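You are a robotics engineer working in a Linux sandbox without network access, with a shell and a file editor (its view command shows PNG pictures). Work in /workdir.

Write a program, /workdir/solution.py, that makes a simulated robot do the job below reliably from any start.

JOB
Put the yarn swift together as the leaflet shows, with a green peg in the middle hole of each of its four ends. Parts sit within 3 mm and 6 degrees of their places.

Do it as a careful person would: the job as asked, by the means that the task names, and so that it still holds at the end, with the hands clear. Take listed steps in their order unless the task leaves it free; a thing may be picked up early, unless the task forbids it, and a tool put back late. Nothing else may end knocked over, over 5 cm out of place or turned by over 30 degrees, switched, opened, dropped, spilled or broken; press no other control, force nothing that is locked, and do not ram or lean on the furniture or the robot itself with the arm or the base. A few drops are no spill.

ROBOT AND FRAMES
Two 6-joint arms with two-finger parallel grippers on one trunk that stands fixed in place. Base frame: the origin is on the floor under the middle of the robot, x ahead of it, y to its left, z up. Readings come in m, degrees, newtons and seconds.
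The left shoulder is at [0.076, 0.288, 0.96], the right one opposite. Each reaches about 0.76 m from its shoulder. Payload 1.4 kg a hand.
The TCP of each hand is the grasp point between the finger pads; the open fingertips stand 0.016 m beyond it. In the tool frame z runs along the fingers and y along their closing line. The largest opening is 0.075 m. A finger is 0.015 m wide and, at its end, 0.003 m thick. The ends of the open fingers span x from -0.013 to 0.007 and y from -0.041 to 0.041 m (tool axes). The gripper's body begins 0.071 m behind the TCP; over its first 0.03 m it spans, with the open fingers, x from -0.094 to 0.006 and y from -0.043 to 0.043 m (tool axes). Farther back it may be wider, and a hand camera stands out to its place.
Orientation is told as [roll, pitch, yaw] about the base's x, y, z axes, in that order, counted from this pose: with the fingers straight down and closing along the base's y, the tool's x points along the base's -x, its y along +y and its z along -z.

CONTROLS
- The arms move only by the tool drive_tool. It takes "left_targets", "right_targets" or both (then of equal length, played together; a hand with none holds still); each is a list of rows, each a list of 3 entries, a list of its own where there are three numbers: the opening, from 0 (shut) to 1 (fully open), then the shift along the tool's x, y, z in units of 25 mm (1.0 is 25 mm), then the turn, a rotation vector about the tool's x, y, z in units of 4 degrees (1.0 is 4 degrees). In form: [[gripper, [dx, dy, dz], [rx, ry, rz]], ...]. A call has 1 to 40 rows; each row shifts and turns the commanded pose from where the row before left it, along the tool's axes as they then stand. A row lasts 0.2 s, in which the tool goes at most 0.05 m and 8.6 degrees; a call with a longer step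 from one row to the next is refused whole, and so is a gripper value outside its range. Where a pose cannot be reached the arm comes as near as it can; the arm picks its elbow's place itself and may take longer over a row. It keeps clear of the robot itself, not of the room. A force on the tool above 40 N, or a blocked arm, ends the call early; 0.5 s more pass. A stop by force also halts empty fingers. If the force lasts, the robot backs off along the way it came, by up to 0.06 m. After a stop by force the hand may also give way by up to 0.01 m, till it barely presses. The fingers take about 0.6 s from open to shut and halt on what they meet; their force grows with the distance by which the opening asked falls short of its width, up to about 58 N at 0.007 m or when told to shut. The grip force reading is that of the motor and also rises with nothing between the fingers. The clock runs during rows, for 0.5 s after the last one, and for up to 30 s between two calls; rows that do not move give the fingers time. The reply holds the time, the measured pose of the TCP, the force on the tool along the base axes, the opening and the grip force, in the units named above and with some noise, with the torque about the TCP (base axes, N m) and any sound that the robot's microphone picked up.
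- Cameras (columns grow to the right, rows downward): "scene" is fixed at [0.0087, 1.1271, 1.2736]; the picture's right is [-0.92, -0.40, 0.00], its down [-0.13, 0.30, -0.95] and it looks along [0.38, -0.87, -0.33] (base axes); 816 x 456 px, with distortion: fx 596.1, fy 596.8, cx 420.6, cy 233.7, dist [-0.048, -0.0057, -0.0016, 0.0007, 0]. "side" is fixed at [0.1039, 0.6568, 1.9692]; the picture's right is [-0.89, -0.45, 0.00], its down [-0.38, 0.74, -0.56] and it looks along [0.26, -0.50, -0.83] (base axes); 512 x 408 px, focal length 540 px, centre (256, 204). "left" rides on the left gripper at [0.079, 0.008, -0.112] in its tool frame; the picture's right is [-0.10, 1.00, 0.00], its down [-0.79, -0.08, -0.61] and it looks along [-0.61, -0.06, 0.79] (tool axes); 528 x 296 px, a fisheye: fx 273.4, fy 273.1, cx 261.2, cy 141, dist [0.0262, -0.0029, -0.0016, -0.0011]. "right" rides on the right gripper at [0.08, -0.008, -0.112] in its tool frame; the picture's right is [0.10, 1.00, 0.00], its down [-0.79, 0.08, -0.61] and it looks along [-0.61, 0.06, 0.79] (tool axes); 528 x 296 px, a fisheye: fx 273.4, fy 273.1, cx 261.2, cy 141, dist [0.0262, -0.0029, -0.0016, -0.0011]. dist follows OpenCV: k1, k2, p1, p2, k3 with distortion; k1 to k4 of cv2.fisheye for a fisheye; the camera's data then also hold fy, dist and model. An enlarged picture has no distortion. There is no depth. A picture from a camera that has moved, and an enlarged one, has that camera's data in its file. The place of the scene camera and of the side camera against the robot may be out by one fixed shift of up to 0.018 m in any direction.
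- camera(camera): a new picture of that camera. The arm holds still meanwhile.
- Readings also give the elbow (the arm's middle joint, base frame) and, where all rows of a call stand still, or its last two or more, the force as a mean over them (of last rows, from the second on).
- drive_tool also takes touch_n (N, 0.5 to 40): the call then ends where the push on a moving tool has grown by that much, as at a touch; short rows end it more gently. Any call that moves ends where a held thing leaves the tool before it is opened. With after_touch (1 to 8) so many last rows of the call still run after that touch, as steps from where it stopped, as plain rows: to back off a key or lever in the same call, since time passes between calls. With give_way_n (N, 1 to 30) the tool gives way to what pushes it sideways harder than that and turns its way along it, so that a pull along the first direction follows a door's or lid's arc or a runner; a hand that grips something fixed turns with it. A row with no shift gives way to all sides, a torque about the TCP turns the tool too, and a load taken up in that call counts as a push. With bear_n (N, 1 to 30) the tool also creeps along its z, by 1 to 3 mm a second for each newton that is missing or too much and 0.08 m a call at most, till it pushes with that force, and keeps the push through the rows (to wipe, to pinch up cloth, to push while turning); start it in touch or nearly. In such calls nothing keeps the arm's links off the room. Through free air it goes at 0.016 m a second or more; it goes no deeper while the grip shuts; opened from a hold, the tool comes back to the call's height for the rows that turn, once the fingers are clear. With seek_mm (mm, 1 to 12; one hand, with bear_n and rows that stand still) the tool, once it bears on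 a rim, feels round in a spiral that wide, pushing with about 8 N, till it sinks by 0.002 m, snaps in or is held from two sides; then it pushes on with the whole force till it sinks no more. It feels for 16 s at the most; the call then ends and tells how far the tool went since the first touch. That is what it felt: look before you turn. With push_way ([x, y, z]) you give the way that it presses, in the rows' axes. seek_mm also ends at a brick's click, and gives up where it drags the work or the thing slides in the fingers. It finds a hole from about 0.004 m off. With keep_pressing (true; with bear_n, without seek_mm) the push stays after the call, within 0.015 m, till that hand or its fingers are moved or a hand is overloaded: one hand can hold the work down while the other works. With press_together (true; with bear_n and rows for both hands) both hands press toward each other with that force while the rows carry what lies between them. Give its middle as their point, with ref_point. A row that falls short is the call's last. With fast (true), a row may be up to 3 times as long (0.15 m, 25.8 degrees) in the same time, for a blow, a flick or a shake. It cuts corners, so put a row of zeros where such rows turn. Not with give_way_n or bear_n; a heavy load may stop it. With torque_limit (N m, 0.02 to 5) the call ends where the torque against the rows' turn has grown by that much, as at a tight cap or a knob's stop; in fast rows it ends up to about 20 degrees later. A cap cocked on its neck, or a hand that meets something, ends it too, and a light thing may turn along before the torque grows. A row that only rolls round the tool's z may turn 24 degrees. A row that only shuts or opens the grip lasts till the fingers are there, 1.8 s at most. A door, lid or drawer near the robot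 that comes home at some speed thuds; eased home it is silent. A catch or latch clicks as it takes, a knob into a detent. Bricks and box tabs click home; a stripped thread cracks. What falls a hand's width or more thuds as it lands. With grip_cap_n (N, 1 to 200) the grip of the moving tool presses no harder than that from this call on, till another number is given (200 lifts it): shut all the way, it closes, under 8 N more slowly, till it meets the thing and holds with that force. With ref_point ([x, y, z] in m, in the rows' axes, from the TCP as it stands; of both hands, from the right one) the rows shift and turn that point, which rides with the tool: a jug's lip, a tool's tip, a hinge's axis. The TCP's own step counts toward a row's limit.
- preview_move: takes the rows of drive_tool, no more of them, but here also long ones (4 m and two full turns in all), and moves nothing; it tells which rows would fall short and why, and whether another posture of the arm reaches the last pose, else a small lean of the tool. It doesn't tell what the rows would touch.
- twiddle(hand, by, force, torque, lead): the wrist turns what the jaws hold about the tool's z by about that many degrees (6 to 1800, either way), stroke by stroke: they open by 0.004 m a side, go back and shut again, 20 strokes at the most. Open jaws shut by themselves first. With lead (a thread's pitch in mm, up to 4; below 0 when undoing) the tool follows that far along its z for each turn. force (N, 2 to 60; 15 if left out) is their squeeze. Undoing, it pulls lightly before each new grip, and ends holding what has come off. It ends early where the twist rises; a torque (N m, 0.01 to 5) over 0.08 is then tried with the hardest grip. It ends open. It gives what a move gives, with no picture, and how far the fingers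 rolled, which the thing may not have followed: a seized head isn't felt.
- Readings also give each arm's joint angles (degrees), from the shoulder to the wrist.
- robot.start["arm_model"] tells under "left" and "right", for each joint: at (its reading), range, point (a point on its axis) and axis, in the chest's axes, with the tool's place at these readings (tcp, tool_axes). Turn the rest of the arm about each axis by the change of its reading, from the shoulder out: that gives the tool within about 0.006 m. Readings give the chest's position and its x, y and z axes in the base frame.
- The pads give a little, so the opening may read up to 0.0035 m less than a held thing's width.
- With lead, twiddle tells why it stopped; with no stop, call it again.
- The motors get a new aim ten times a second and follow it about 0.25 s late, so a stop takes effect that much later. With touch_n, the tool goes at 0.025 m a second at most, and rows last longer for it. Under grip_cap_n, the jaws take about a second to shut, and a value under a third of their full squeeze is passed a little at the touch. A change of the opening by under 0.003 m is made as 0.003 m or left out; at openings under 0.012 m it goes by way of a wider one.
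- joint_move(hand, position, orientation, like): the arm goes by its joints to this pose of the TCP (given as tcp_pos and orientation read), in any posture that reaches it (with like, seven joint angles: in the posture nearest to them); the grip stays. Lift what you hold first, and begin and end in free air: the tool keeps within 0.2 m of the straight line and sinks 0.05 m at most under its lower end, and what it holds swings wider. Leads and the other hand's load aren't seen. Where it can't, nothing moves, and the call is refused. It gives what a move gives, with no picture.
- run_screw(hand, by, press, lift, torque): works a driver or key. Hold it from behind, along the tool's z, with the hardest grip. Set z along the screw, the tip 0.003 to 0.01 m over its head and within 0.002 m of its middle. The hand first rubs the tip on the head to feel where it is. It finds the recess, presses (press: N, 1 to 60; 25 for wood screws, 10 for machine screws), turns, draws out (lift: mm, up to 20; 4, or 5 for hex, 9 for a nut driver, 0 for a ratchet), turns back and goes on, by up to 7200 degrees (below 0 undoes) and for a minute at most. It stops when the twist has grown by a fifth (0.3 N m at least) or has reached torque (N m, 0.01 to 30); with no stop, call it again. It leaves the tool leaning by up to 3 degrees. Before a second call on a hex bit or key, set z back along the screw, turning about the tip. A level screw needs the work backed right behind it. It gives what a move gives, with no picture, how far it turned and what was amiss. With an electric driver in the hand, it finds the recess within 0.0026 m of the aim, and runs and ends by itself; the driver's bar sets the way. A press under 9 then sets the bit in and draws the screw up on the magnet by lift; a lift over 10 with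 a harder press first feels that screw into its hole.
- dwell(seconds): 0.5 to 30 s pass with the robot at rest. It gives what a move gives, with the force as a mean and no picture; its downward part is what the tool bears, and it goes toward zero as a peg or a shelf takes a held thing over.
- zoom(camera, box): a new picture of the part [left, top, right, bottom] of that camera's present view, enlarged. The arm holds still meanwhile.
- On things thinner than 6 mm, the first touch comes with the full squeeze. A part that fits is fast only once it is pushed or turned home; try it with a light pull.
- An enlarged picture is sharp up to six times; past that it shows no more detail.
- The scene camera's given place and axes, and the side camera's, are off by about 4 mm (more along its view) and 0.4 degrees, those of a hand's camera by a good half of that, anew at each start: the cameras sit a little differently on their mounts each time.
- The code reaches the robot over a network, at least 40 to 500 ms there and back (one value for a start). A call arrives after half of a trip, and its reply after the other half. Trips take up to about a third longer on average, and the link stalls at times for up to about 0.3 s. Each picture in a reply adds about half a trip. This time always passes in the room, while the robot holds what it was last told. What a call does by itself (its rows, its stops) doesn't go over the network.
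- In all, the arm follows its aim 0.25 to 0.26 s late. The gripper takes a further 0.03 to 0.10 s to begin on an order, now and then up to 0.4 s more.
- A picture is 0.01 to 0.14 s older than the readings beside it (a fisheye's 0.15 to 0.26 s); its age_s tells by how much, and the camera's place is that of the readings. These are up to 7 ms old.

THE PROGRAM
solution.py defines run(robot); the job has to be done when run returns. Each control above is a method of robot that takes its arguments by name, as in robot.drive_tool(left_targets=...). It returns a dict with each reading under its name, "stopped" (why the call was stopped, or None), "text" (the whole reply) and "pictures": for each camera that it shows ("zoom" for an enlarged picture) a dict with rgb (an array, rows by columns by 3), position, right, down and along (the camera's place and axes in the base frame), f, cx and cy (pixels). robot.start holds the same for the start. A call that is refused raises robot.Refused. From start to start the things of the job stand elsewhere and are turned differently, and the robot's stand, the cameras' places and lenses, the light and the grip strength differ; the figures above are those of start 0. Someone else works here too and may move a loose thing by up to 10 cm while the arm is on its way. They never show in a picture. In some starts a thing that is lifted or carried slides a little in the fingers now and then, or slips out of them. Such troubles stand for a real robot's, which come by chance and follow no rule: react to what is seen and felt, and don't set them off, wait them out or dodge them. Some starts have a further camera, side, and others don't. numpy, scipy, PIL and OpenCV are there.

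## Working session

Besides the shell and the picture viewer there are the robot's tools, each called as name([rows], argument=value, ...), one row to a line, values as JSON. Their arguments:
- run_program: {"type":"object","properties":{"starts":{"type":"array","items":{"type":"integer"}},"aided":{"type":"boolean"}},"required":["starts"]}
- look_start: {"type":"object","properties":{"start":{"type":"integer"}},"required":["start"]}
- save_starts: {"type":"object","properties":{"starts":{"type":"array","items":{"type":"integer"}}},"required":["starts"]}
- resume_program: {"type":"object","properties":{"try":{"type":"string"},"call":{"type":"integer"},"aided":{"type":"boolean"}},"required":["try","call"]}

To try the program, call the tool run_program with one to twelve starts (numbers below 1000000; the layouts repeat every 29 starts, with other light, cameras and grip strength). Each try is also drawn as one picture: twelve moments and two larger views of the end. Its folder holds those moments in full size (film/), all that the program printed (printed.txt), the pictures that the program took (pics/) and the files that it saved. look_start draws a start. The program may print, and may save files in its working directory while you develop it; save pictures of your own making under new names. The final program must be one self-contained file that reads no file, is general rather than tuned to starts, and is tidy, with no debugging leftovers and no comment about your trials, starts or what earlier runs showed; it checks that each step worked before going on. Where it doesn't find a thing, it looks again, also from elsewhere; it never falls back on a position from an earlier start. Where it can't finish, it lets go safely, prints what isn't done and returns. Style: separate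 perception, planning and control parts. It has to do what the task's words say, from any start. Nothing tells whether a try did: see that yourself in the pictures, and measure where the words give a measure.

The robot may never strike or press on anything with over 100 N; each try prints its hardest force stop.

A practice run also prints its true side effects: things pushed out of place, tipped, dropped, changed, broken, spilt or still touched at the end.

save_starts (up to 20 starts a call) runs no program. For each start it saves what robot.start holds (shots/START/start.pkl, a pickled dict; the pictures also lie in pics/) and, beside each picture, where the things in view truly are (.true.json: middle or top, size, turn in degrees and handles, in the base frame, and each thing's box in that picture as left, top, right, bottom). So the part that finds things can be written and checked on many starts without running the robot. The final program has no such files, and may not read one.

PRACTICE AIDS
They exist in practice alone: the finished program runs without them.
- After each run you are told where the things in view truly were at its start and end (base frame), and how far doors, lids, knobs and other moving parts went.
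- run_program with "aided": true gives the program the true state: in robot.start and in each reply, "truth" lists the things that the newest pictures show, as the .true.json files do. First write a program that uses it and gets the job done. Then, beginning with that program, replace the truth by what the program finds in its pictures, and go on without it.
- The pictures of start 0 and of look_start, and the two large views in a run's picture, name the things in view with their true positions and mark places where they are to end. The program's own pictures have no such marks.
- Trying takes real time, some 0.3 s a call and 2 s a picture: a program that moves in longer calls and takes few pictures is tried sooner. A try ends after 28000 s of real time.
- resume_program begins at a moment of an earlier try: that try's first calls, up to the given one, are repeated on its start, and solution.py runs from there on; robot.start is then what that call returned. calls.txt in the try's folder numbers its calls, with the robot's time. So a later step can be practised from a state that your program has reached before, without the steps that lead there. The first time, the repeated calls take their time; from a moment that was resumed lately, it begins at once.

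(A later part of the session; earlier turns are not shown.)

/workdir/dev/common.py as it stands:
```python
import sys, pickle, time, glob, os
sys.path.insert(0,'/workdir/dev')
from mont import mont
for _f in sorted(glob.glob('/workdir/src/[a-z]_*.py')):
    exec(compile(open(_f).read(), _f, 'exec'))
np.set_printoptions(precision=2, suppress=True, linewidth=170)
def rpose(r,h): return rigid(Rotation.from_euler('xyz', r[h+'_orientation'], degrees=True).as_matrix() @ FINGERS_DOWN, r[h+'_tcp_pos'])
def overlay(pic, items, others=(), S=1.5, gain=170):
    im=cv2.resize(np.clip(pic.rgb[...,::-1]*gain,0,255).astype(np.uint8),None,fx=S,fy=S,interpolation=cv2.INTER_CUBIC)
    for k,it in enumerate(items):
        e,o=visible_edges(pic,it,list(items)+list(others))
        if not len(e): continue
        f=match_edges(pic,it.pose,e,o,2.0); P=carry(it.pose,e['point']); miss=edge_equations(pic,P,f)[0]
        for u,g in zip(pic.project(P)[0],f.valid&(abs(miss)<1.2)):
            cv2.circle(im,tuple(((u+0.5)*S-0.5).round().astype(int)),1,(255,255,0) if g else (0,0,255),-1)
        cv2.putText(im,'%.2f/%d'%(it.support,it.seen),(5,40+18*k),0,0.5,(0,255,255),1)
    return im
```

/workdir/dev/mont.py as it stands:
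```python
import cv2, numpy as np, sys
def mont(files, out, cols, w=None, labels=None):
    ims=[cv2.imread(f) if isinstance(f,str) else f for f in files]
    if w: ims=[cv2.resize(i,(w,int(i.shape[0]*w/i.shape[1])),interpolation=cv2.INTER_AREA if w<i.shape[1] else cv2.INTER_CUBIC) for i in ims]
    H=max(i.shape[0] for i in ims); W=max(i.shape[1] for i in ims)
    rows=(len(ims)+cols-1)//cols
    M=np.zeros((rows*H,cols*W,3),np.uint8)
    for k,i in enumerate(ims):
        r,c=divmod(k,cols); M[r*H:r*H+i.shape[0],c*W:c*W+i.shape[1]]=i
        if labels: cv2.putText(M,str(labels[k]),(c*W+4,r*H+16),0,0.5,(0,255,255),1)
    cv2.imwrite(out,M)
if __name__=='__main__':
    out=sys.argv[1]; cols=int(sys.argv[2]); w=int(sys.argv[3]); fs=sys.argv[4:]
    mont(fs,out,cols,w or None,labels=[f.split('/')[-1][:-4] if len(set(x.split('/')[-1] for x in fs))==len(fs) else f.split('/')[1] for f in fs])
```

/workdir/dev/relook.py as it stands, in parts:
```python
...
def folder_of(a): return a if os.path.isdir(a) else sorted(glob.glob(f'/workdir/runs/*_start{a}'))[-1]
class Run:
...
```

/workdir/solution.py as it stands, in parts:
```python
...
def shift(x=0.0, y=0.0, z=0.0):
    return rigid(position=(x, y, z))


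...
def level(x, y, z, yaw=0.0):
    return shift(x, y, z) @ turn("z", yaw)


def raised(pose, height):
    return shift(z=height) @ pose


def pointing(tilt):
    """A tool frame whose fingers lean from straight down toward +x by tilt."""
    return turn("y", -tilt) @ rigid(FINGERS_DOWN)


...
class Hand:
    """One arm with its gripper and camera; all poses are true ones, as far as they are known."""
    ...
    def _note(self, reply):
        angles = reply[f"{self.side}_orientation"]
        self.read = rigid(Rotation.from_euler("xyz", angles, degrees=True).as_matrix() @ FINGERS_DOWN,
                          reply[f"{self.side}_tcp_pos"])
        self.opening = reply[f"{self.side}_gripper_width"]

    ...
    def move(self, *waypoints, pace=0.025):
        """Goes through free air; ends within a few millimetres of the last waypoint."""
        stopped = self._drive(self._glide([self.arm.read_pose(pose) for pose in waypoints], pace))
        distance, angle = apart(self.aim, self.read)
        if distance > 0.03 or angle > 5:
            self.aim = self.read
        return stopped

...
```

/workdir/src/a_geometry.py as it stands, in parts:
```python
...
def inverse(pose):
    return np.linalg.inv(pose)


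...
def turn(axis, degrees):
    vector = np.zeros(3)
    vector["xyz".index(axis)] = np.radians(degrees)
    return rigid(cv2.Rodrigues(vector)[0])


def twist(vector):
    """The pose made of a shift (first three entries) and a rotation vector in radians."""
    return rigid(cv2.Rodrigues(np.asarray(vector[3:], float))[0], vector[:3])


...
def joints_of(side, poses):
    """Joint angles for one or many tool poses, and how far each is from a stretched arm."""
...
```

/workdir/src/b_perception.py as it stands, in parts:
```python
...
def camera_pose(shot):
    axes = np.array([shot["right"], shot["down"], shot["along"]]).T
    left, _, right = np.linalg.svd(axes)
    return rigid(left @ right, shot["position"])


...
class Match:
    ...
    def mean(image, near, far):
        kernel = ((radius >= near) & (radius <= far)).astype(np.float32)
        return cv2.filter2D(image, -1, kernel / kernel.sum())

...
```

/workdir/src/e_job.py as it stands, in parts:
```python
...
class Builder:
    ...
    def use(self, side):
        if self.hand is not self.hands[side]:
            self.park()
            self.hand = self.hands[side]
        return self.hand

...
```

View /workdir/dev/m1.png

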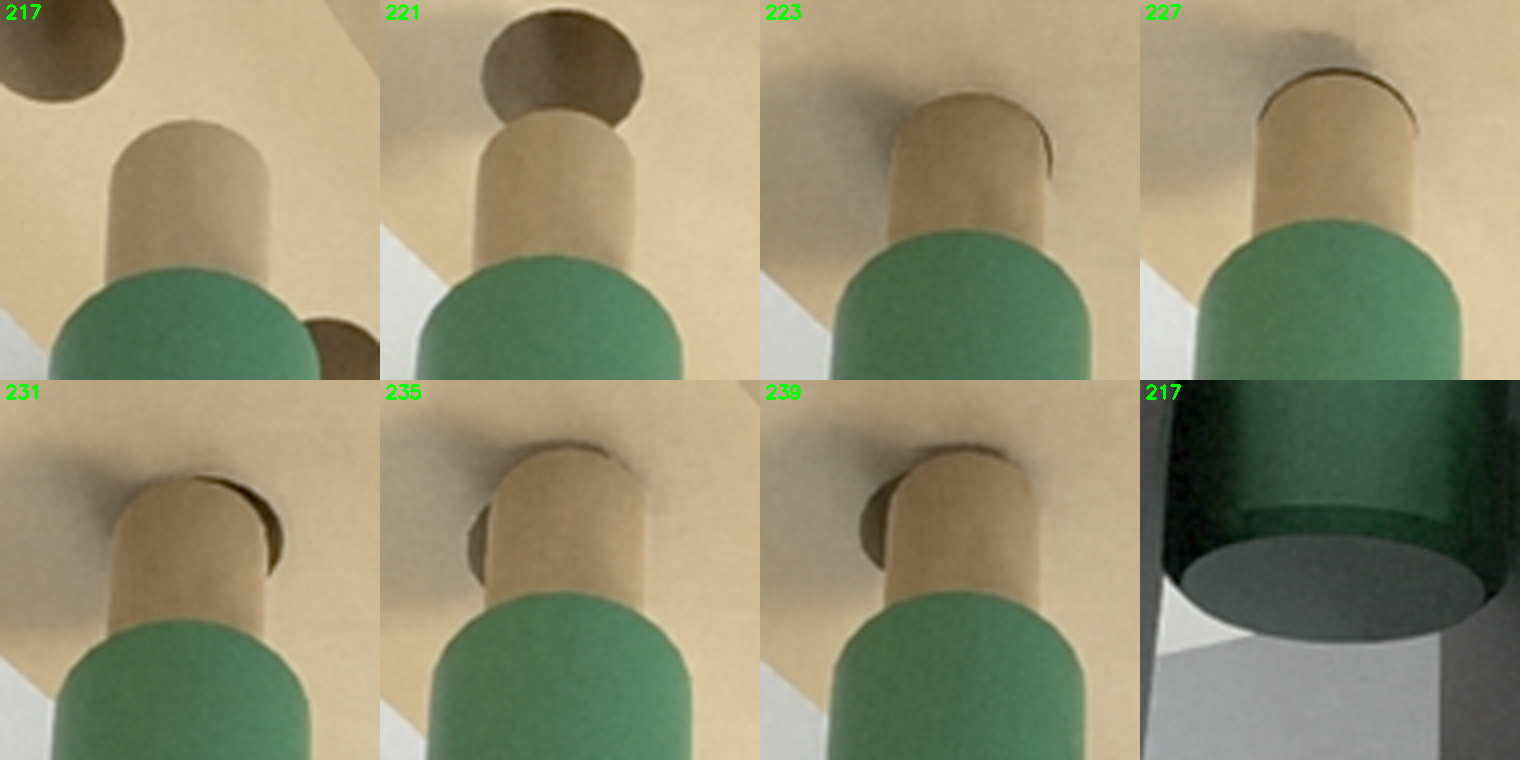

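```bash
cd /workdir/dev; cat > play.py <<'EOF'
from relook import *
def series(R,side):
    aim=rpose(R.start,side); out=[]
    for n,(name,kw,rep) in enumerate(R.calls,1):
        if name!='drive_tool' or side+'_targets' not in kw: continue
        path=[aim]
        for g,d,r in kw[side+'_targets']:
            aim=aim@twist(np.r_[np.array(d)*0.025,np.radians(np.array(r)*4)]); path.append(aim)
        read=rpose(rep,side)
        if n<len(R.calls) and R.calls[n][0]=='zoom' and R.calls[n][1]['camera']==side:
            mount=inverse(rpose(R.start,side))@camera_pose(R.start['pictures'][side]); read=camera_pose(R.calls[n][2]['pictures']['zoom'])@inverse(mount)
        out.append(dict(n=n,path=joints_of(side,np.array(path))[0],read=joints_of(side,read)[0],stopped=rep['stopped'],pose=read,aim=aim))
        if rep['stopped']: aim=read
    return out
if __name__=='__main__':
    R=Run(folder_of(sys.argv[1])); S=series(R,sys.argv[2]); a,b=int(sys.argv[3]),int(sys.argv[4])
    f=lambda v:' '.join('%5.2f'%x for x in v)
    for p,s in zip(S,S[1:]):
        if a<=s['n']<=b: print('%3d'%s['n'],'dcmd',f(np.clip(s['path'][-1]-s['path'][0],-9,9)),'| dread',f(np.clip(s['read']-p['read'],-9,9)),'| e',f(s['path'][-1]-s['read']))
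EOF
python3 play.py 0 left 30 84;  python3 play.py 0 right 204 240
```

```text
 30 dcmd -0.00 -0.00  0.00  0.00  0.00  0.00 | dread  0.03  0.18 -0.25  0.10 -0.05  0.01 | e -0.03 -0.23 -0.19  0.01 -0.12  0.05
 31 dcmd  9.00 -9.00  9.00 -9.00 -9.00 -9.00 | dread  9.00 -9.00  9.00 -9.00 -9.00 -9.00 | e  0.31  0.16 -0.07 -0.46 -0.40 -0.30
 33 dcmd  0.75  5.47  1.95 -7.60 -0.61 -0.60 | dread  0.90  5.04  2.04 -8.19 -0.85 -0.97 | e  0.16  0.59 -0.16  0.13 -0.16  0.07
 35 dcmd -0.20  4.46  1.53 -5.06  0.22  0.42 | dread -0.13  4.81  1.32 -4.72  0.07  0.47 | e  0.10  0.24  0.05 -0.20 -0.00  0.02
 37 dcmd -0.00  0.00 -0.00  0.00  0.00  0.00 | dread  0.02  0.16 -0.09 -0.18 -0.16 -0.03 | e  0.07  0.08  0.14 -0.03  0.16  0.05
 38 dcmd -0.07 -6.08 -2.69  8.57 -0.16 -0.05 | dread -0.02 -5.69 -1.69  8.66  0.04  0.03 | e  0.02 -0.31 -0.86 -0.12 -0.04 -0.03
 40 dcmd -9.00  9.00 -9.00  9.00 -9.00 -9.00 | dread -9.00  9.00 -9.00  9.00 -9.00 -9.00 | e -0.29  0.21 -0.44 -0.50 -0.19  0.09
 42 dcmd -0.60  0.75  3.44 -5.13 -0.89  0.53 | dread -0.80  0.68  3.49 -5.24 -0.59  0.72 | e -0.09  0.27 -0.49 -0.39 -0.49 -0.10
 44 dcmd  0.18  0.02  1.65 -1.82 -0.38  0.07 | dread  0.12  0.18  1.36 -1.44 -0.55 -0.10 | e -0.03  0.12 -0.20 -0.77 -0.31  0.07
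 46 dcmd  0.18 -0.32  0.65 -0.63  0.15  0.24 | dread -0.02 -0.18  0.94 -1.13  0.23  0.20 | e  0.17 -0.02 -0.49 -0.27 -0.39  0.11
 48 dcmd  0.17 -0.25 -0.08  0.23 -0.02  0.13 | dread  0.22 -0.34  0.02  0.16 -0.13 -0.04 | e  0.12  0.07 -0.59 -0.21 -0.28  0.29
 50 dcmd  0.10  1.27  0.97 -2.07  0.05  0.15 | dread  0.06  0.68  1.06 -2.31  0.05  0.48 | e  0.15  0.66 -0.67  0.03 -0.28 -0.05
 52 dcmd -0.03 -1.17 -0.95  2.02  0.08  0.03 | dread  0.03 -0.81 -1.16  2.49 -0.01 -0.01 | e  0.09  0.30 -0.47 -0.44 -0.19 -0.01
 54 dcmd  0.05 -0.25  0.82 -0.25 -0.01 -0.57 | dread  0.07 -0.09  0.81 -0.26 -0.07 -0.50 | e  0.07  0.14 -0.46 -0.44 -0.13 -0.08
 56 dcmd -0.02  0.92  1.30 -2.49  0.11 -0.02 | dread -0.02  0.41  1.35 -2.83 -0.19 -0.09 | e  0.06  0.65 -0.51 -0.09  0.16 -0.01
 58 dcmd -0.15 -1.19 -1.04  2.24  0.17  0.09 | dread -0.11 -0.66 -0.65  2.16  0.11  0.04 | e  0.02  0.12 -0.89  0.00  0.22  0.03
 60 dcmd  0.01 -0.04 -0.45  0.51  0.29 -0.11 | dread  0.08 -0.13 -1.15  1.21  0.66 -0.14 | e -0.04  0.21 -0.18 -0.69 -0.15  0.06
 62 dcmd  0.02  0.09  0.74 -0.68 -0.37 -0.07 | dread  0.01 -0.03  1.11 -1.06 -0.18  0.02 | e -0.04  0.32 -0.56 -0.32 -0.34 -0.03
 64 dcmd -0.00  1.09  1.03 -2.16 -0.16  0.00 | dread -0.10  0.71  0.58 -1.97 -0.41  0.06 | e  0.06  0.70 -0.11 -0.50 -0.09 -0.08
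 66 dcmd -0.17 -0.92 -1.42  2.45  0.08  0.11 | dread -0.16 -0.41 -0.72  1.85  0.09  0.19 | e  0.05  0.19 -0.82  0.10 -0.10 -0.17
 68 dcmd -0.21 -0.36  0.08  0.17  0.32  0.05 | dread -0.13 -0.20  0.00  0.34  0.17 -0.12 | e -0.03  0.03 -0.74 -0.07  0.05  0.01
 70 dcmd -0.07  0.99  1.22 -2.45  0.11  0.08 | dread -0.05  0.63  0.85 -2.21  0.30  0.10 | e -0.05  0.38 -0.38 -0.31 -0.14 -0.02
 72 dcmd -0.02 -1.20 -1.06  2.27  0.06  0.16 | dread -0.02 -1.11 -0.92  2.43  0.01 -0.03 | e -0.05  0.29 -0.52 -0.48 -0.10  0.17
 74 dcmd  0.15  0.06  0.54 -0.31 -0.29 -0.27 | dread  0.07  0.11  0.58 -0.46 -0.01 -0.02 | e  0.03  0.24 -0.56 -0.32 -0.37 -0.08
 76 dcmd  0.15  1.21  0.95 -2.13 -0.27 -0.30 | dread  0.12  1.15  0.94 -2.30 -0.25 -0.31 | e  0.06  0.30 -0.56 -0.15 -0.39 -0.07
 78 dcmd -0.01  2.05  1.64 -3.73  0.01  0.19 | dread -0.01  2.20  1.24 -3.32 -0.02  0.03 | e  0.06  0.15 -0.17 -0.56 -0.36  0.10
 80 dcmd  0.14  3.04 -0.36 -2.09 -0.36 -0.72 | dread  0.12  2.61  0.48 -2.64 -0.29 -0.34 | e  0.08  0.58 -1.01 -0.02 -0.43 -0.28
 82 dcmd  0.00  0.00 -0.00  0.00  0.00  0.00 | dread  0.05  0.13 -0.19 -0.04 -0.02 -0.46 | e  0.02  0.45 -0.81  0.02 -0.41  0.18
 83 dcmd -0.02 -5.96 -2.70  9.00  0.41 -0.18 | dread -0.00 -5.34 -2.80  8.74 -0.06  0.04 | e  0.00 -0.17 -0.71  0.28  0.06 -0.04
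204 dcmd -0.00 -0.00  0.00  0.00  0.00  0.00 | dread -0.04 -0.14 -0.16  0.09 -0.07 -0.06 | e -0.42  0.35 -0.59  0.42  0.18  0.49
205 dcmd  6.43  9.00  6.64 -9.00  0.21 -7.09 | dread  6.10  9.00  6.23 -9.00  0.32 -6.61 | e -0.09  0.55 -0.17 -0.18  0.08  0.01
207 dcmd  0.30  5.09  4.13 -8.61 -0.21  0.02 | dread  0.13  5.35  4.26 -8.79 -0.04 -0.14 | e  0.08  0.29 -0.31 -0.01 -0.10  0.16
209 dcmd  0.23  4.35  4.88 -9.00 -0.31  0.22 | dread  0.39  3.95  4.86 -9.00 -0.48  0.27 | e -0.08  0.69 -0.29 -0.11  0.07  0.12
211 dcmd -0.05  0.77 -0.03 -0.43  0.18 -0.02 | dread -0.08  1.14 -0.24 -0.10  0.16  0.01 | e -0.05  0.32 -0.09 -0.43  0.08  0.09
213 dcmd  0.00  0.00  0.00  0.00  0.00  0.00 | dread -0.12  0.09  0.13 -0.63 -0.14  0.14 | e  0.06  0.23 -0.22  0.20  0.23 -0.04
214 dcmd -0.06 -4.89 -4.49  9.00 -0.23  0.04 | dread  0.17 -4.54 -4.50  9.00 -0.17 -0.06 | e -0.17 -0.12 -0.20 -0.11  0.17  0.06
216 dcmd  9.00  9.00 -9.00  9.00 -0.89 -3.20 | dread  9.00  9.00 -9.00  9.00 -1.07 -3.35 | e -0.03  0.44 -0.06 -0.05  0.36  0.21
218 dcmd -1.18 -2.32  8.24 -9.00 -0.30 -2.41 | dread -0.99 -1.66  8.36 -9.00 -0.06 -2.10 | e -0.22 -0.22 -0.19  0.10  0.12 -0.10
220 dcmd -0.40  0.04  0.08 -0.26 -0.31 -0.34 | dread -0.37 -0.17  0.01 -0.08 -0.44 -0.40 | e -0.25 -0.01 -0.11 -0.07  0.26 -0.04
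222 dcmd -0.02  1.92 -0.47 -0.31  0.10  0.14 | dread -0.07  1.53 -0.47 -0.54  0.22 -0.16 | e -0.20  0.38 -0.11  0.16  0.14  0.26
224 dcmd  0.07 -2.27  1.75 -0.95 -0.02 -0.09 | dread -0.01 -1.68  1.06 -0.33  0.11  0.03 | e -0.12 -0.21  0.58 -0.47  0.00  0.14
226 dcmd  0.09 -0.51  1.18 -0.64 -0.11  0.21 | dread  0.08 -0.20  1.26 -0.61 -0.04  0.06 | e -0.11 -0.53  0.51 -0.50 -0.06  0.30
228 dcmd  0.05 -0.07  0.18 -0.21  0.04  0.01 | dread  0.06 -0.39  0.34 -0.40 -0.15  0.01 | e -0.12 -0.21  0.34 -0.31  0.13  0.31
230 dcmd  0.12  1.11  0.70 -1.45 -0.02  0.19 | dread  0.12  0.59  0.88 -1.61 -0.03  0.21 | e -0.12  0.32  0.17 -0.15  0.14  0.29
232 dcmd  0.18  1.97 -6.72  6.62 -0.13  0.67 | dread  0.07  1.99 -7.08  6.98  0.02  0.43 | e -0.01  0.30  0.53 -0.51 -0.01  0.53
234 dcmd  0.10 -1.47  3.80 -3.31  0.00 -0.36 | dread  0.25 -1.00  4.24 -3.69 -0.28 -0.20 | e -0.16 -0.16  0.09 -0.13  0.27  0.37
236 dcmd  0.08  1.56 -3.29  2.82 -0.25  0.02 | dread -0.10  1.03 -3.45  3.06  0.04  0.25 | e  0.02  0.37  0.26 -0.37 -0.02  0.15
238 dcmd -0.25 -1.00  5.08 -5.31  0.27 -0.43 | dread  0.03 -0.51  4.16 -4.52 -0.06 -0.35 | e -0.25 -0.13  1.18 -1.16  0.31  0.07
240 dcmd -9.00 -9.00  9.00  9.00  2.12  9.00 | dread -9.00 -9.00  9.00  9.00  2.23  9.00 | e -0.40  0.26 -0.57  0.25  0.21  0.41
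```

```bash
cd /workdir/dev; cat p_friction.py; cat > play2.py <<'EOF'
from play import *
R=Run(folder_of(sys.argv[1])); side=sys.argv[2]; S=series(R,side); a,b=int(sys.argv[3]),int(sys.argv[4])
f=lambda v:' '.join('%6.2f'%x for x in v)
for p,s in zip(S,S[1:]):
    if a<=s['n']<=b:
        rep=R.calls[s['n']-1][2]; J=np.array(rep[side+'_joint angles'] if side+'_joint angles' in rep else rep[side+'_joint_angles'])
        print('%3d'%s['n'],len(s['path'])-1,'mine',f(s['read']),'| told',f(J),'| drive-zoom',f((rpose(rep,side)-s['pose'])[:3,3]*1000),'lag',f((s['aim']-s['pose'])[:3,3]*1000))
EOF
python3 play2.py 0 left 42 80
```

```text
import pickle
def run(robot):
    rng=np.random.default_rng(1); log=[]
    class R:
        start=robot.start
        def drive_tool(s,**k):
            s.last=robot.drive_tool(**k); return s.last
    r=R()
    for side,pose in (("right",level(0.45,-0.05,0.93,45)@pointing(35)),("left",level(0.42,0.1,0.93,-20)@pointing(15))):
        h=Hand(r,side)
        h.move(raised(h.pose,0.05),pose)
        def note(tag):
            q=np.array(r.last[side+"_joint angles"])[[0,1,3,4,5,6]]
            log.append((side,tag,h.aim.copy(),h.read.copy(),q))
        note("start")
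        for dz in (-0.01,-0.01,0.01,0.01):
            h._drive(h._glide([raised(h.aim,dz)],0.004)); note("step%+.0f"%(dz*1000))
            for _ in range(2): h._drive([h.aim]*4); note("rest")
        for dz in [-0.002]*8+[0.002]*8:
            h._drive([raised(h.aim,dz)]); note("small%+.0f"%(dz*1000))
        home=h.aim
        for k in range(14):
            h._drive([shift(*rng.normal(0,0.002,3))@home]); note("random")
        for k in range(14):
            goal=shift(*rng.normal(0,0.002,3))@home; q=joints_of(side,goal)[0]
            band=np.array([0.3,0.8,0.6,0.6,0.5,0.4])*[1,1,-1,1,1,1]
            aims=[]
            for a in (1.3,-1.1,0.9,-0.7,0.5,-0.25,0): aims+=[forward(side,q+a*band)]*2
            h._drive(aims); note("degauss")
        for k in range(14):
            goal=shift(*rng.normal(0,0.002,3))@home; q=joints_of(side,goal)[0]
            band=np.array([0.3,0.8,0.6,0.6,0.5,0.4])*[1,-1,-1,1,1,1]
            h._drive([forward(side,q+a*band) for a in (2,2,2,1.5,1,0.6,0.3,0)]); note("oneway")
        h.move(level(0.24,0.34*SIDES[side],1.02)@pointing(10))
    pickle.dump(log,open("log.pkl","wb"))
 42 4 mine -32.48  43.62  78.82  41.14 -21.96 -53.77 | told  32.40  43.80   0.00  78.60  41.10  68.00 -53.80 | drive-zoom   0.87  -0.46  -0.50 lag   1.93  -3.81   0.75
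 44 2 mine -32.36  43.80  80.18  39.70 -22.51 -53.87 | told  32.30  44.00   0.00  79.90  39.70  67.50 -53.90 | drive-zoom   1.27  -0.55  -0.17 lag   2.68  -3.12   0.77
 46 5 mine -32.38  43.62  81.12  38.58 -22.28 -53.67 | told  32.30  43.80   0.00  80.80  38.60  67.70 -53.70 | drive-zoom   1.14  -0.31  -0.17 lag   3.43  -1.90   2.95
 48 5 mine -32.16  43.28  81.14  38.74 -22.41 -53.71 | told  32.10  43.50   0.00  80.80  38.70  67.60 -53.80 | drive-zoom   1.14  -0.40  -0.16 lag   3.33  -2.03   2.66
 50 5 mine -32.09  43.95  82.20  36.43 -22.36 -53.23 | told  32.10  44.10   0.00  81.90  36.50  67.70 -53.20 | drive-zoom   0.96  -0.87   0.45 lag   2.15  -0.76  -1.93
 52 6 mine -32.06  43.14  81.04  38.93 -22.37 -53.24 | told  32.10  43.30   0.00  80.80  38.90  67.70 -53.20 | drive-zoom   1.19  -0.36  -0.29 lag   3.38  -1.87   0.37
 54 4 mine -31.99  43.05  81.85  38.67 -22.45 -53.74 | told  32.00  43.20   0.00  81.60  38.60  67.60 -53.80 | drive-zoom   1.13  -0.20  -0.28 lag   3.69  -2.05   1.56
 56 4 mine -32.01  43.46  83.20  35.84 -22.63 -53.83 | told  32.00  43.70   0.00  82.90  35.80  67.40 -53.80 | drive-zoom   0.86  -0.96  -0.15 lag   2.02  -0.09  -2.77
 58 6 mine -32.12  42.80  82.55  37.99 -22.52 -53.78 | told  32.10  43.00   0.00  82.30  38.00  67.50 -53.90 | drive-zoom   1.15  -0.32  -0.46 lag   4.53  -1.89   3.26
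 60 5 mine -32.04  42.67  81.39  39.20 -21.86 -53.92 | told  32.00  42.90   0.00  81.10  39.20  68.20 -54.00 | drive-zoom   1.05  -0.44  -0.15 lag   2.39  -2.50  -0.14
 62 4 mine -32.03  42.64  82.51  38.14 -22.04 -53.91 | told  32.00  42.90   0.00  82.20  38.10  68.00 -53.90 | drive-zoom   1.44  -0.40  -0.54 lag   2.45  -3.06   0.56
 64 4 mine -32.13  43.35  83.09  36.17 -22.45 -53.85 | told  32.10  43.50   0.00  82.80  36.20  67.60 -53.90 | drive-zoom   1.14  -0.48  -0.01 lag   1.02  -0.31  -4.66
 66 6 mine -32.29  42.94  82.37  38.02 -22.36 -53.65 | told  32.30  43.10   0.00  82.10  38.00  67.70 -53.70 | drive-zoom   0.94  -0.55  -0.09 lag   3.47  -1.93   2.45
 68 5 mine -32.42  42.74  82.37  38.37 -22.18 -53.78 | told  32.40  43.00   0.00  82.10  38.40  67.90 -53.80 | drive-zoom   0.83  -0.41  -0.51 lag   3.73  -2.49   3.44
 70 4 mine -32.47  43.37  83.23  36.16 -21.88 -53.67 | told  32.40  43.60   0.00  83.00  36.20  68.10 -53.70 | drive-zoom   0.90  -0.54  -0.37 lag   1.69  -2.04  -0.91
 72 6 mine -32.49  42.26  82.31  38.59 -21.87 -53.70 | told  32.40  42.50   0.00  81.90  38.60  68.20 -53.80 | drive-zoom   1.82  -0.49  -0.30 lag   3.09  -2.88   0.70
 74 4 mine -32.43  42.37  82.89  38.13 -21.88 -53.72 | told  32.40  42.60   0.00  82.60  38.10  68.10 -53.70 | drive-zoom   0.93  -0.70  -0.18 lag   2.98  -2.82   1.25
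 76 5 mine -32.30  43.52  83.84  35.83 -22.13 -54.03 | told  32.30  43.70   0.00  83.60  35.80  67.90 -54.10 | drive-zoom   1.12  -0.20  -0.21 lag   2.37  -2.25   0.65
 78 4 mine -32.32  45.72  85.07  32.52 -22.15 -54.00 | told  32.30  45.90   0.00  84.90  32.50  67.90 -54.10 | drive-zoom   0.84  -0.25  -0.31 lag   2.08  -2.03   0.21
 80 4 mine -32.19  48.33  85.55  29.88 -22.44 -54.35 | told  32.20  48.40   0.00  85.40  29.80  67.60 -54.40 | drive-zoom   0.88  -0.29  -0.13 lag   3.73  -2.93   0.19
```

```bash
cd /workdir/dev; ls ../runs/*/log.pkl; cat > play3.py <<'EOF'
from common import *
L=pickle.load(open(sorted(glob.glob('/workdir/runs/*/log.pkl'))[-1],'rb'))
f=lambda v:' '.join('%5.2f'%x for x in v)
for p,s in zip(L,L[1:]):
    side,tag,aim,read,q=s
    if side!='left' or tag in('degauss',): continue
    print('%-9s'%tag,'dcmd',f((aim-p[2])[:3,3]*1000),'lag',f((aim-read)[:3,3]*1000),'| e',f(joints_of(side,aim)[0]-joints_of(side,read)[0]))
EOF
python3 play3.py
```

```text
../runs/005_start0/log.pkl
../runs/006_start0/log.pkl
../runs/007_start10/log.pkl
../runs/007_start12/log.pkl
../runs/007_start2/log.pkl
../runs/015_start0/log.pkl
start     dcmd 204.27 599.40 -103.00 lag  1.20  1.50 -2.80 | e  0.23  0.23  0.28 -0.42 -0.03 -0.41
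step-10   dcmd  0.00  0.00 -10.00 lag  0.80  2.10 -1.50 | e  0.28  0.07  0.23 -0.21 -0.04 -0.46
rest      dcmd  0.00  0.00  0.00 lag  0.80  2.00 -1.50 | e  0.26  0.08  0.21 -0.20 -0.04 -0.44
rest      dcmd  0.00  0.00  0.00 lag  0.80  2.00 -1.40 | e  0.26  0.08  0.19 -0.18 -0.04 -0.44
step-10   dcmd  0.00  0.00 -10.00 lag  1.00  1.20 -1.90 | e  0.19  0.33 -0.07 -0.06 -0.03 -0.37
rest      dcmd  0.00  0.00  0.00 lag  1.00  1.10 -1.90 | e  0.18  0.34 -0.09 -0.05 -0.03 -0.35
rest      dcmd  0.00  0.00  0.00 lag  1.10  1.10 -1.80 | e  0.18  0.36 -0.14 -0.02 -0.03 -0.36
step+10   dcmd  0.00  0.00 10.00 lag  1.50  0.80  1.60 | e  0.19  0.07 -0.45  0.27 -0.08 -0.38
rest      dcmd  0.00  0.00  0.00 lag  1.40  0.80  1.50 | e  0.19  0.05 -0.41  0.24 -0.08 -0.38
rest      dcmd  0.00  0.00  0.00 lag  1.40  0.80  1.50 | e  0.19  0.14 -0.56  0.40 -0.10 -0.38
step+10   dcmd  0.00  0.00 10.00 lag  0.90  0.90  2.40 | e  0.16 -0.17 -0.28  0.24 -0.06 -0.35
rest      dcmd  0.00  0.00  0.00 lag  0.80  0.90  2.40 | e  0.15 -0.19 -0.25  0.23 -0.06 -0.35
rest      dcmd  0.00  0.00  0.00 lag  0.80  0.90  2.30 | e  0.16 -0.09 -0.39  0.36 -0.08 -0.35
small-2   dcmd  0.00  0.00 -2.00 lag  1.30  0.60  1.40 | e  0.15 -0.03 -0.26  0.08 -0.06 -0.34
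small-2   dcmd  0.00  0.00 -2.00 lag  0.80  0.70 -0.50 | e  0.13 -0.01  0.13 -0.24 -0.07 -0.33
small-2   dcmd  0.00  0.00 -2.00 lag  0.80  0.70 -0.80 | e  0.14  0.10  0.04 -0.15 -0.09 -0.33
small-2   dcmd  0.00  0.00 -2.00 lag  1.70  0.30 -0.20 | e  0.15  0.21 -0.26 -0.06 -0.07 -0.34
small-2   dcmd  0.00  0.00 -2.00 lag  1.10  0.50 -1.30 | e  0.14  0.20  0.01 -0.22 -0.09 -0.32
small-2   dcmd  0.00  0.00 -2.00 lag  0.40  0.40 -2.40 | e  0.08  0.20  0.25 -0.36 -0.09 -0.27
small-2   dcmd  0.00  0.00 -2.00 lag  0.40  1.00 -2.40 | e  0.12  0.24  0.17 -0.21  0.01 -0.21
small-2   dcmd  0.00  0.00 -2.00 lag  0.10  0.40 -2.90 | e  0.08  0.35  0.12 -0.18 -0.09 -0.16
small+2   dcmd  0.00  0.00  2.00 lag  0.30  0.60 -1.10 | e  0.11  0.31 -0.23  0.21 -0.10 -0.19
small+2   dcmd  0.00  0.00  2.00 lag -0.00  0.00  0.00 | e  0.01  0.19 -0.29  0.30 -0.09 -0.20
small+2   dcmd  0.00  0.00  2.00 lag -0.30  0.60  0.20 | e  0.07  0.15 -0.29  0.43 -0.09 -0.15
small+2   dcmd  0.00  0.00  2.00 lag -0.30  0.70 -0.50 | e  0.08  0.06  0.00  0.12 -0.08 -0.16
small+2   dcmd  0.00  0.00  2.00 lag  0.70  0.40  1.00 | e  0.10  0.16 -0.48  0.41 -0.07 -0.19
small+2   dcmd  0.00  0.00  2.00 lag  0.80  0.00  2.20 | e  0.05  0.01 -0.51  0.39 -0.02 -0.15
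small+2   dcmd  0.00  0.00  2.00 lag  0.30 -0.10  1.90 | e  0.00 -0.07 -0.32  0.29 -0.01 -0.10
small+2   dcmd  0.00  0.00  2.00 lag  0.60  0.10  2.20 | e  0.04 -0.13 -0.29  0.22 -0.00 -0.14
random    dcmd -2.50  1.18 -1.68 lag -0.10  0.18  2.52 | e  0.03 -0.40  0.05  0.04 -0.09 -0.14
random    dcmd  1.49 -1.87  2.75 lag  0.09 -0.70  1.86 | e -0.09 -0.04 -0.36  0.30  0.04  0.08
random    dcmd  0.20  1.25 -1.42 lag -0.11  0.56  0.35 | e  0.06 -0.09  0.06  0.03 -0.04 -0.16
random    dcmd -0.88 -1.20 -1.55 lag  0.11  0.06  0.30 | e  0.01 -0.09  0.07 -0.08  0.01 -0.01
random    dcmd  1.70 -1.61 -0.28 lag  1.11 -1.15 -0.59 | e -0.06  0.37 -0.41  0.04 -0.01 -0.04
random    dcmd  2.90  2.14  2.08 lag  0.41  1.19 -0.41 | e  0.19  0.25 -0.30  0.34 -0.12 -0.27
random    dcmd -1.89 -0.74 -0.35 lag -0.78  0.36 -0.06 | e -0.00 -0.10  0.16  0.04 -0.01  0.01
random    dcmd -0.17  1.41 -1.86 lag  0.25  0.46  1.18 | e  0.10 -0.24  0.10 -0.08 -0.12 -0.20
random    dcmd  0.82 -1.75  0.21 lag  1.57 -0.68  1.39 | e  0.01  0.17 -0.56  0.19  0.03 -0.02
random    dcmd -3.47  0.40  5.37 lag  0.30 -0.68  3.85 | e -0.04 -0.24 -0.50  0.43 -0.04  0.03
random    dcmd -0.55  1.10 -7.53 lag  0.85 -1.28  2.12 | e -0.09 -0.14 -0.25 -0.02 -0.04 -0.03
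random    dcmd  2.35  1.48  3.80 lag  1.60  0.30  1.93 | e  0.14  0.15 -0.65  0.39 -0.05 -0.23
random    dcmd -1.26 -1.34  1.87 lag  0.44 -0.44  2.00 | e -0.03  0.00 -0.45  0.35  0.02  0.03
random    dcmd  2.59  3.48 -0.98 lag  1.63  0.04  1.32 | e  0.14  0.09 -0.42  0.11 -0.13 -0.24
oneway    dcmd -2.73  0.64  0.11 lag -1.30 -0.90 -2.48 | e -0.23 -0.01  0.57 -0.45  0.07 -0.06
oneway    dcmd -2.13  1.03 -1.86 lag -1.03 -0.87 -0.84 | e -0.10 -0.12  0.38 -0.29 -0.22 -0.10
oneway    dcmd  0.25 -0.15  1.67 lag -0.08  0.89 -3.07 | e  0.13  0.33  0.18 -0.13 -0.15 -0.30
oneway    dcmd  0.99 -0.17  2.17 lag -1.09 -0.39 -1.49 | e -0.11 -0.06  0.42 -0.27 -0.06 -0.18
oneway    dcmd -0.76  0.31 -2.84 lag -1.65  0.53 -2.43 | e  0.01 -0.17  0.80 -0.45 -0.21 -0.29
oneway    dcmd -0.41 -2.26  2.37 lag -0.25  0.27 -2.16 | e  0.04  0.34 -0.05  0.09 -0.13 -0.22
oneway    dcmd -1.23  1.04 -0.32 lag -0.29  0.31 -1.18 | e  0.02 -0.07  0.38 -0.31 -0.03 -0.11
oneway    dcmd  3.09  0.69 -4.76 lag -0.79  0.40 -2.84 | e  0.10  0.21  0.31 -0.16 -0.31 -0.18
oneway    dcmd  0.04  1.32  1.21 lag -0.36 -0.48 -1.12 | e -0.08  0.01  0.25 -0.25  0.02  0.08
oneway    dcmd  0.70 -1.92  0.57 lag -0.96 -0.60 -3.85 | e -0.03  0.30  0.40 -0.34 -0.30 -0.15
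oneway    dcmd -1.35  1.05  2.66 lag -0.11 -0.16 -2.29 | e  0.11  0.28  0.08 -0.13 -0.40 -0.20
oneway    dcmd -3.40  3.98 -1.61 lag -1.51  0.12 -2.11 | e -0.06  0.11  0.29 -0.00 -0.07 -0.02
oneway    dcmd  0.13 -2.39  0.50 lag -1.38 -0.56 -2.21 | e -0.15  0.02  0.46 -0.29 -0.07 -0.14
oneway    dcmd  3.73 -1.92  0.59 lag -2.05 -0.28 -2.52 | e -0.15 -0.05  0.62 -0.28 -0.06 -0.03
```

```bash
cd /workdir; cat build.sh; cat > dev/p_noise.py <<'EOF'
import pickle
def run(robot):
    log=[]
    class R:
        start=robot.start
        def drive_tool(s,**k):
            s.last=robot.drive_tool(**k); return s.last
    r=R()
    side="left"; h=Hand(r,side); home=level(0.45,-0.0,0.90,-40)@pointing(15)
    h.move(raised(h.pose,0.05),home)
    def row(d,R0): return [h.order,(R0.T@np.array(d)/0.025).tolist(),[0,0,0]]
    def go(tag,steps,**o):
        R0=h.aim[:3,:3]
        rep=r.drive_tool(left_targets=[row(d,R0) for d in steps],**o); h._note(rep)
        h.aim=shift(*np.sum(steps,axis=0))@h.aim
        log.append((tag,h.aim.copy(),h.read.copy(),rep["stopped"],rep["time_s"],rep["left_force"]))
    Z=(0,0,0)
    for tag,dz,n,rows,o in (("0.2",0.0002,20,1,{}),("0.7",0.0007,15,1,{}),("2",0.002,12,1,{}),("6",0.006,8,1,{}),("6x3",0.002,8,3,{}),("6x12",0.0005,8,12,{}),("6touch",0.006,8,1,dict(touch_n=30))):
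        for rep in range(2):
            for way in (1,-1):
                go("turn",[(0,0,way*0.006),Z])
                for k in range(n): go(tag+("u" if way>0 else "d"),[(0,0,way*dz)]*rows+[Z],**o)
    way=(h.aim[:3,:3].T@np.array([0,0,-1.0])).tolist()
    for rep in range(3):
        h.aim=h.read; h.move(raised(home,0.07))
        for k in range(8):
            if h.read[2,3]<0.86: break
            go("bear",[Z],bear_n=1,push_way=way)
            if k<2: print(r.last["text"][-400:])
    pickle.dump(log,open("log.pkl","wb"))
EOF
cat src/[a-d]_*.py dev/p_noise.py > solution.py
```

```text
#!/bin/sh
# build.sh [final]
cd /workdir; cat src/[a-z]_*.py > solution.py
[ "$1" = final ] || cat dev/z_debug.py >> solution.py
python3 -c "import ast;ast.parse(open('/workdir/solution.py').read())"
```

run_program(starts=[0], aided=true)

```text
start 0: the program ran to its end; ended at 489 s after 372 calls; force stops 0; side effects: none; picture: runs/019_start0/film.png
truly, at the start (base frame, m): swift base middle [0.494, -0.008, 0.77], turned -12.0 degrees; dark cross foot middle [0.486, 0.196, 0.763], turned -14.0 degrees; bearing disc middle [0.653, -0.287, 0.752], turned -36.0 degrees; swift arm middle [0.505, 0.273, 0.763], turned -14.0 degrees; swift arm middle [0.524, 0.351, 0.763], turned -14.0 degrees; green yarn peg middle [0.411, -0.324, 0.798], turned -84.0 degrees; green yarn peg middle [0.421, -0.423, 0.798], turned -84.0 degrees; green yarn peg middle [0.51, -0.313, 0.798], turned -84.0 degrees; green yarn peg middle [0.521, -0.412, 0.798], turned -84.0 degrees; closet door middle [0.377, -0.766, 1.056], slid to 0.88 (shut 0.0, open 0.88); swift bar board middle [0.505, 0.273, 0.747], turned -104.0 degrees; swift peg board middle [0.516, -0.373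, 0.752], turned -84.0 degrees
truly, at the end (base frame, m): swift base middle [0.494, -0.008, 0.77], turned -12.0 degrees; dark cross foot middle [0.486, 0.196, 0.763], turned -14.0 degrees; bearing disc middle [0.653, -0.287, 0.752], turned -36.0 degrees; swift arm middle [0.505, 0.273, 0.763], turned -14.0 degrees; swift arm middle [0.524, 0.351, 0.763], turned -14.0 degrees; green yarn peg middle [0.411, -0.324, 0.798], turned -84.0 degrees; green yarn peg middle [0.421, -0.423, 0.798], turned -84.0 degrees; green yarn peg middle [0.51, -0.313, 0.798], turned -84.0 degrees; green yarn peg middle [0.521, -0.412, 0.798], turned -84.0 degrees; closet door middle [0.377, -0.766, 1.056], slid to 0.88 (shut 0.0, open 0.88); swift bar board middle [0.505, 0.273, 0.747], turned -104.0 degrees; swift peg board middle [0.516, -0.373, 0.752], turned -84.0 degrees; yarn swift leaflet middle [0.843, -0.118, 0.873], turned -95.0 degrees
truly, parts that move: closet door slides from 0 (shut) to 880 (open) mm: 880 at the start, 880 to 880 on the way, 880 at the end
0.1, -0.2]
right_force: [0.1, 0.5, -0.2]
right_wrist_torque: [0.04, 0.0, 0.01]
right_gripper_width: 0.0751
right_grasp_force: 0.1
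right_joint angles: [-45.6, 2.6, 0.0, 98.8, 78.3, 90.5, -45.5]
right_elbow: [0.0819, -0.3229, 1.2239]
left joints allow a turn about the tool's z of: [120.0, -120.0]
chest position: [0.0001, 0.0001, 0.9601]
chest axes: [[1.0, 0.0, 0.0], [0.0, 1.0, 0.0], [0.0, 0.0, 1.0]]
1, -0.2]
right_force: [0.3, -0.3, 0.8]
right_wrist_torque: [-0.01, 0.0, -0.01]
right_gripper_width: 0.0751
right_grasp_force: 0.1
right_joint angles: [-45.6, 2.6, 0.0, 98.8, 78.3, 90.5, -45.5]
right_elbow: [0.0819, -0.3229, 1.2239]
left joints allow a turn about the tool's z of: [120.0, -120.0]
chest position: [0.0001, 0.0001, 0.9601]
chest axes: [[1.0, 0.0, 0.0], [0.0, 1.0, 0.0], [0.0, 0.0, 1.0]]
, -0.2]
right_force: [1.2, -1.2, 0.1]
right_wrist_torque: [-0.05, 0.02, -0.01]
right_gripper_width: 0.0751
right_grasp_force: 0.1
right_joint angles: [-45.6, 2.6, 0.0, 98.8, 78.3, 90.5, -45.5]
right_elbow: [0.0819, -0.3229, 1.2239]
left joints allow a turn about the tool's z of: [120.0, -120.0]
chest position: [0.0001, 0.0001, 0.9601]
chest axes: [[1.0, 0.0, 0.0], [0.0, 1.0, 0.0], [0.0, 0.0, 1.0]]
1, -0.2]
right_force: [0.1, 0.0, -0.5]
right_wrist_torque: [-0.04, 0.04, 0.04]
right_gripper_width: 0.0751
right_grasp_force: 0.1
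right_joint angles: [-45.6, 2.6, 0.0, 98.8, 78.3, 90.5, -45.5]
right_elbow: [0.0819, -0.3229, 1.2239]
left joints allow a turn about the tool's z of: [120.0, -120.0]
chest position: [0.0001, 0.0001, 0.9601]
chest axes: [[1.0, 0.0, 0.0], [0.0, 1.0, 0.0], [0.0, 0.0, 1.0]]
, -0.2]
right_force: [0.6, 0.7, -0.9]
right_wrist_torque: [0.01, -0.02, -0.01]
right_gripper_width: 0.0751
right_grasp_force: 0.0
right_joint angles: [-45.6, 2.6, 0.0, 98.8, 78.3, 90.5, -45.5]
right_elbow: [0.0819, -0.3229, 1.2239]
left joints allow a turn about the tool's z of: [120.0, -120.0]
chest position: [0.0001, 0.0001, 0.9601]
chest axes: [[1.0, 0.0, 0.0], [0.0, 1.0, 0.0], [0.0, 0.0, 1.0]]
, 0.1, -0.2]
right_force: [0.1, 0.8, 0.9]
right_wrist_torque: [0.01, 0.0, 0.0]
right_gripper_width: 0.0751
right_grasp_force: 0.0
right_joint angles: [-45.6, 2.6, 0.0, 98.8, 78.3, 90.5, -45.5]
right_elbow: [0.0819, -0.3229, 1.2239]
left joints allow a turn about the tool's z of: [120.0, -120.0]
chest position: [0.0001, 0.0001, 0.9601]
chest axes: [[1.0, 0.0, 0.0], [0.0, 1.0, 0.0], [0.0, 0.0, 1.0]]
```

```bash
cd /workdir/dev; cat > play4.py <<'EOF'
from common import *
L=pickle.load(open(sorted(glob.glob('/workdir/runs/*/log.pkl'))[-1],'rb'))
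f=lambda v:' '.join('%5.2f'%x for x in v)
Rr=turn('z',-37.5)[:3,:3]
G={}
for p,s in zip(L,L[1:]):
    lag=Rr.T@(s[1]-s[2])[:3,3]*1000; l0=Rr.T@(p[1]-p[2])[:3,3]*1000
    G.setdefault(s[0],[]).append(np.r_[lag,lag-l0,s[4]-p[4]])
    if s[0]=='bear': print('bear dread',f(Rr.T@(s[2]-p[2])[:3,3]*1000),'dt %.2f'%(s[4]-p[4]),s[3],s[5])
for k,v in G.items():
    v=np.array(v); print('%-8s'%k,len(v),'mean',f(v[:,:3].mean(0)),'sd',f(v[:,:3].std(0)),'rms step',f(np.sqrt((v[:,3:6]**2).mean(0))),'dt %.2f'%v[:,6].mean())
EOF
python3 play4.py
```

```text
bear dread 13.22 -0.31 76.40 dt 3.80 None [3.5, -1.8, 0.6]
bear dread -7.52 -0.22 -5.10 dt 1.00 None [-2.8, 3.1, -2.4]
bear dread -0.07  1.08 -0.10 dt 0.90 None [1.0, -0.8, -0.1]
bear dread -2.76  0.15 -1.70 dt 0.90 None [1.0, -1.3, 0.2]
bear dread -2.50 -0.03 -1.40 dt 0.90 None [1.1, -1.4, 0.7]
bear dread -2.04 -0.30 -0.90 dt 0.80 None [2.4, -2.1, 0.2]
bear dread  0.11  1.34 -1.00 dt 0.90 None [5.4, -4.3, 1.5]
bear dread  0.12 -0.16 -0.90 dt 0.90 None [5.5, -4.4, 1.0]
bear dread 19.11 -2.23 11.40 dt 2.60 None [-2.0, 1.6, -1.4]
bear dread -1.46 -0.24 -2.10 dt 0.90 None [2.4, -2.5, -0.1]
bear dread -1.44  0.40 -2.00 dt 0.90 None [1.1, -1.0, -0.4]
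bear dread -8.64 -0.08 -2.30 dt 0.80 None [1.9, -1.7, 0.9]
bear dread -2.70  0.07 -1.20 dt 1.10 None [4.9, -3.4, 0.7]
bear dread -4.51 -0.69 -3.00 dt 0.90 None [3.3, -2.7, 1.5]
bear dread -0.72 -0.05 -0.10 dt 0.90 None [4.9, -3.7, 1.4]
bear dread  0.20  0.40 -1.30 dt 0.90 None [2.0, -1.3, 1.0]
bear dread 24.77  0.73  9.30 dt 2.50 None [-0.4, 0.5, -0.4]
bear dread -2.51  0.47 -0.80 dt 0.90 None [0.5, 0.4, -1.5]
bear dread -7.70 -0.48 -1.30 dt 0.90 None [2.1, -1.0, 0.0]
bear dread -2.46  0.25 -2.30 dt 0.90 None [0.7, -0.7, -0.5]
bear dread -6.52 -0.21 -0.80 dt 0.80 None [-3.7, 2.9, -1.5]
bear dread -3.01  0.47 -2.30 dt 0.90 None [1.2, -1.5, 0.0]
bear dread -2.58 -0.09 -1.00 dt 0.90 None [2.9, -2.5, 0.8]
bear dread  0.00  0.00 -0.20 dt 0.90 None [1.3, 0.0, 0.5]
0.2u     40 mean -0.55 -0.56 -0.73 sd  0.44  0.20  0.83 rms step  0.34  0.21  0.49 dt 1.08
turn     27 mean  0.92 -0.17  2.67 sd  1.29  0.37  1.91 rms step  1.14  0.29  3.70 dt 1.08
0.2d     40 mean  0.41 -0.38  1.48 sd  0.43  0.27  0.53 rms step  0.37  0.21  0.58 dt 1.08
0.7u     30 mean -0.04 -0.39 -0.04 sd  0.45  0.32  1.07 rms step  0.61  0.46  1.27 dt 1.09
0.7d     30 mean  0.52 -0.28  2.08 sd  0.49  0.22  1.10 rms step  0.46  0.23  0.93 dt 1.08
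2u       24 mean -0.11 -0.36 -0.89 sd  0.35  0.45  0.78 rms step  0.51  0.72  1.15 dt 1.09
2d       24 mean  1.28 -0.01  3.21 sd  0.54  0.26  0.97 rms step  0.44  0.37  0.60 dt 1.09
6u       16 mean  0.01 -0.05 -0.82 sd  0.37  0.29  1.04 rms step  0.46  0.39  1.49 dt 1.09
6d       16 mean  0.73 -0.35  3.49 sd  0.35  0.32  0.67 rms step  0.45  0.27  1.00 dt 1.11
6x3u     16 mean  0.30 -0.26 -0.06 sd  0.50  0.21  1.17 rms step  0.76  0.26  1.30 dt 1.48
6x3d     16 mean  0.86  0.03  3.25 sd  0.40  0.41  1.10 rms step  0.59  0.55  1.61 dt 1.47
6x12u    16 mean  1.93 -0.12 -0.67 sd  1.03  0.37  1.11 rms step  0.86  0.53  1.36 dt 3.28
6x12d    16 mean  2.10  0.01  1.78 sd  0.82  0.21  0.86 rms step  0.94  0.20  1.67 dt 3.28
6touchu  16 mean -0.32 -0.08 -0.81 sd  0.34  0.27  0.81 rms step  0.45  0.35  1.19 dt 1.12
6touchd  16 mean  1.00  0.01  3.53 sd  0.53  0.37  0.45 rms step  0.53  0.38  0.87 dt 1.13
bear     24 mean  1.26  0.18  3.63 sd 12.56  0.75  3.66 rms step  6.15  0.66  3.67 dt 1.16
```

```bash
cd /workdir/dev; cat > play5.py <<'EOF'
from common import *
L=pickle.load(open(sorted(glob.glob('/workdir/runs/*/log.pkl'))[-1],'rb'))
Rr=turn('z',-37.5)[:3,:3]
import matplotlib; matplotlib.use('Agg'); import matplotlib.pyplot as plt
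L=[s for s in L if s[0]!='bear']
lag=np.array([Rr.T@(s[1]-s[2])[:3,3]*1000 for s in L]); z=np.array([s[1][2,3] for s in L])
e=np.array([joints_of('left',s[1])[0]-joints_of('left',s[2])[0] for s in L])
fig,a=plt.subplots(4,1,figsize=(15,10)); a[0].plot(z); a[1].plot(lag,'.-'); a[1].legend('rtz'); a[2].plot(e[:,1:4],'.-'); a[2].legend(['sh','el','pi']); a[3].plot(e[:,1:4].sum(1),'.-');a[3].plot(e[:,[0,4,5]],'.-')
for x in a: x.grid()
plt.tight_layout(); plt.savefig('m1.png',dpi=90)
EOF
python3 play5.py
```

```text
Traceback (most recent call last):
  File "/workdir/dev/play5.py", line 4, in <module>
    import matplotlib; matplotlib.use('Agg'); import matplotlib.pyplot as plt
    ^^^^^^^^^^^^^^^^^
ModuleNotFoundError: No module named 'matplotlib'
```

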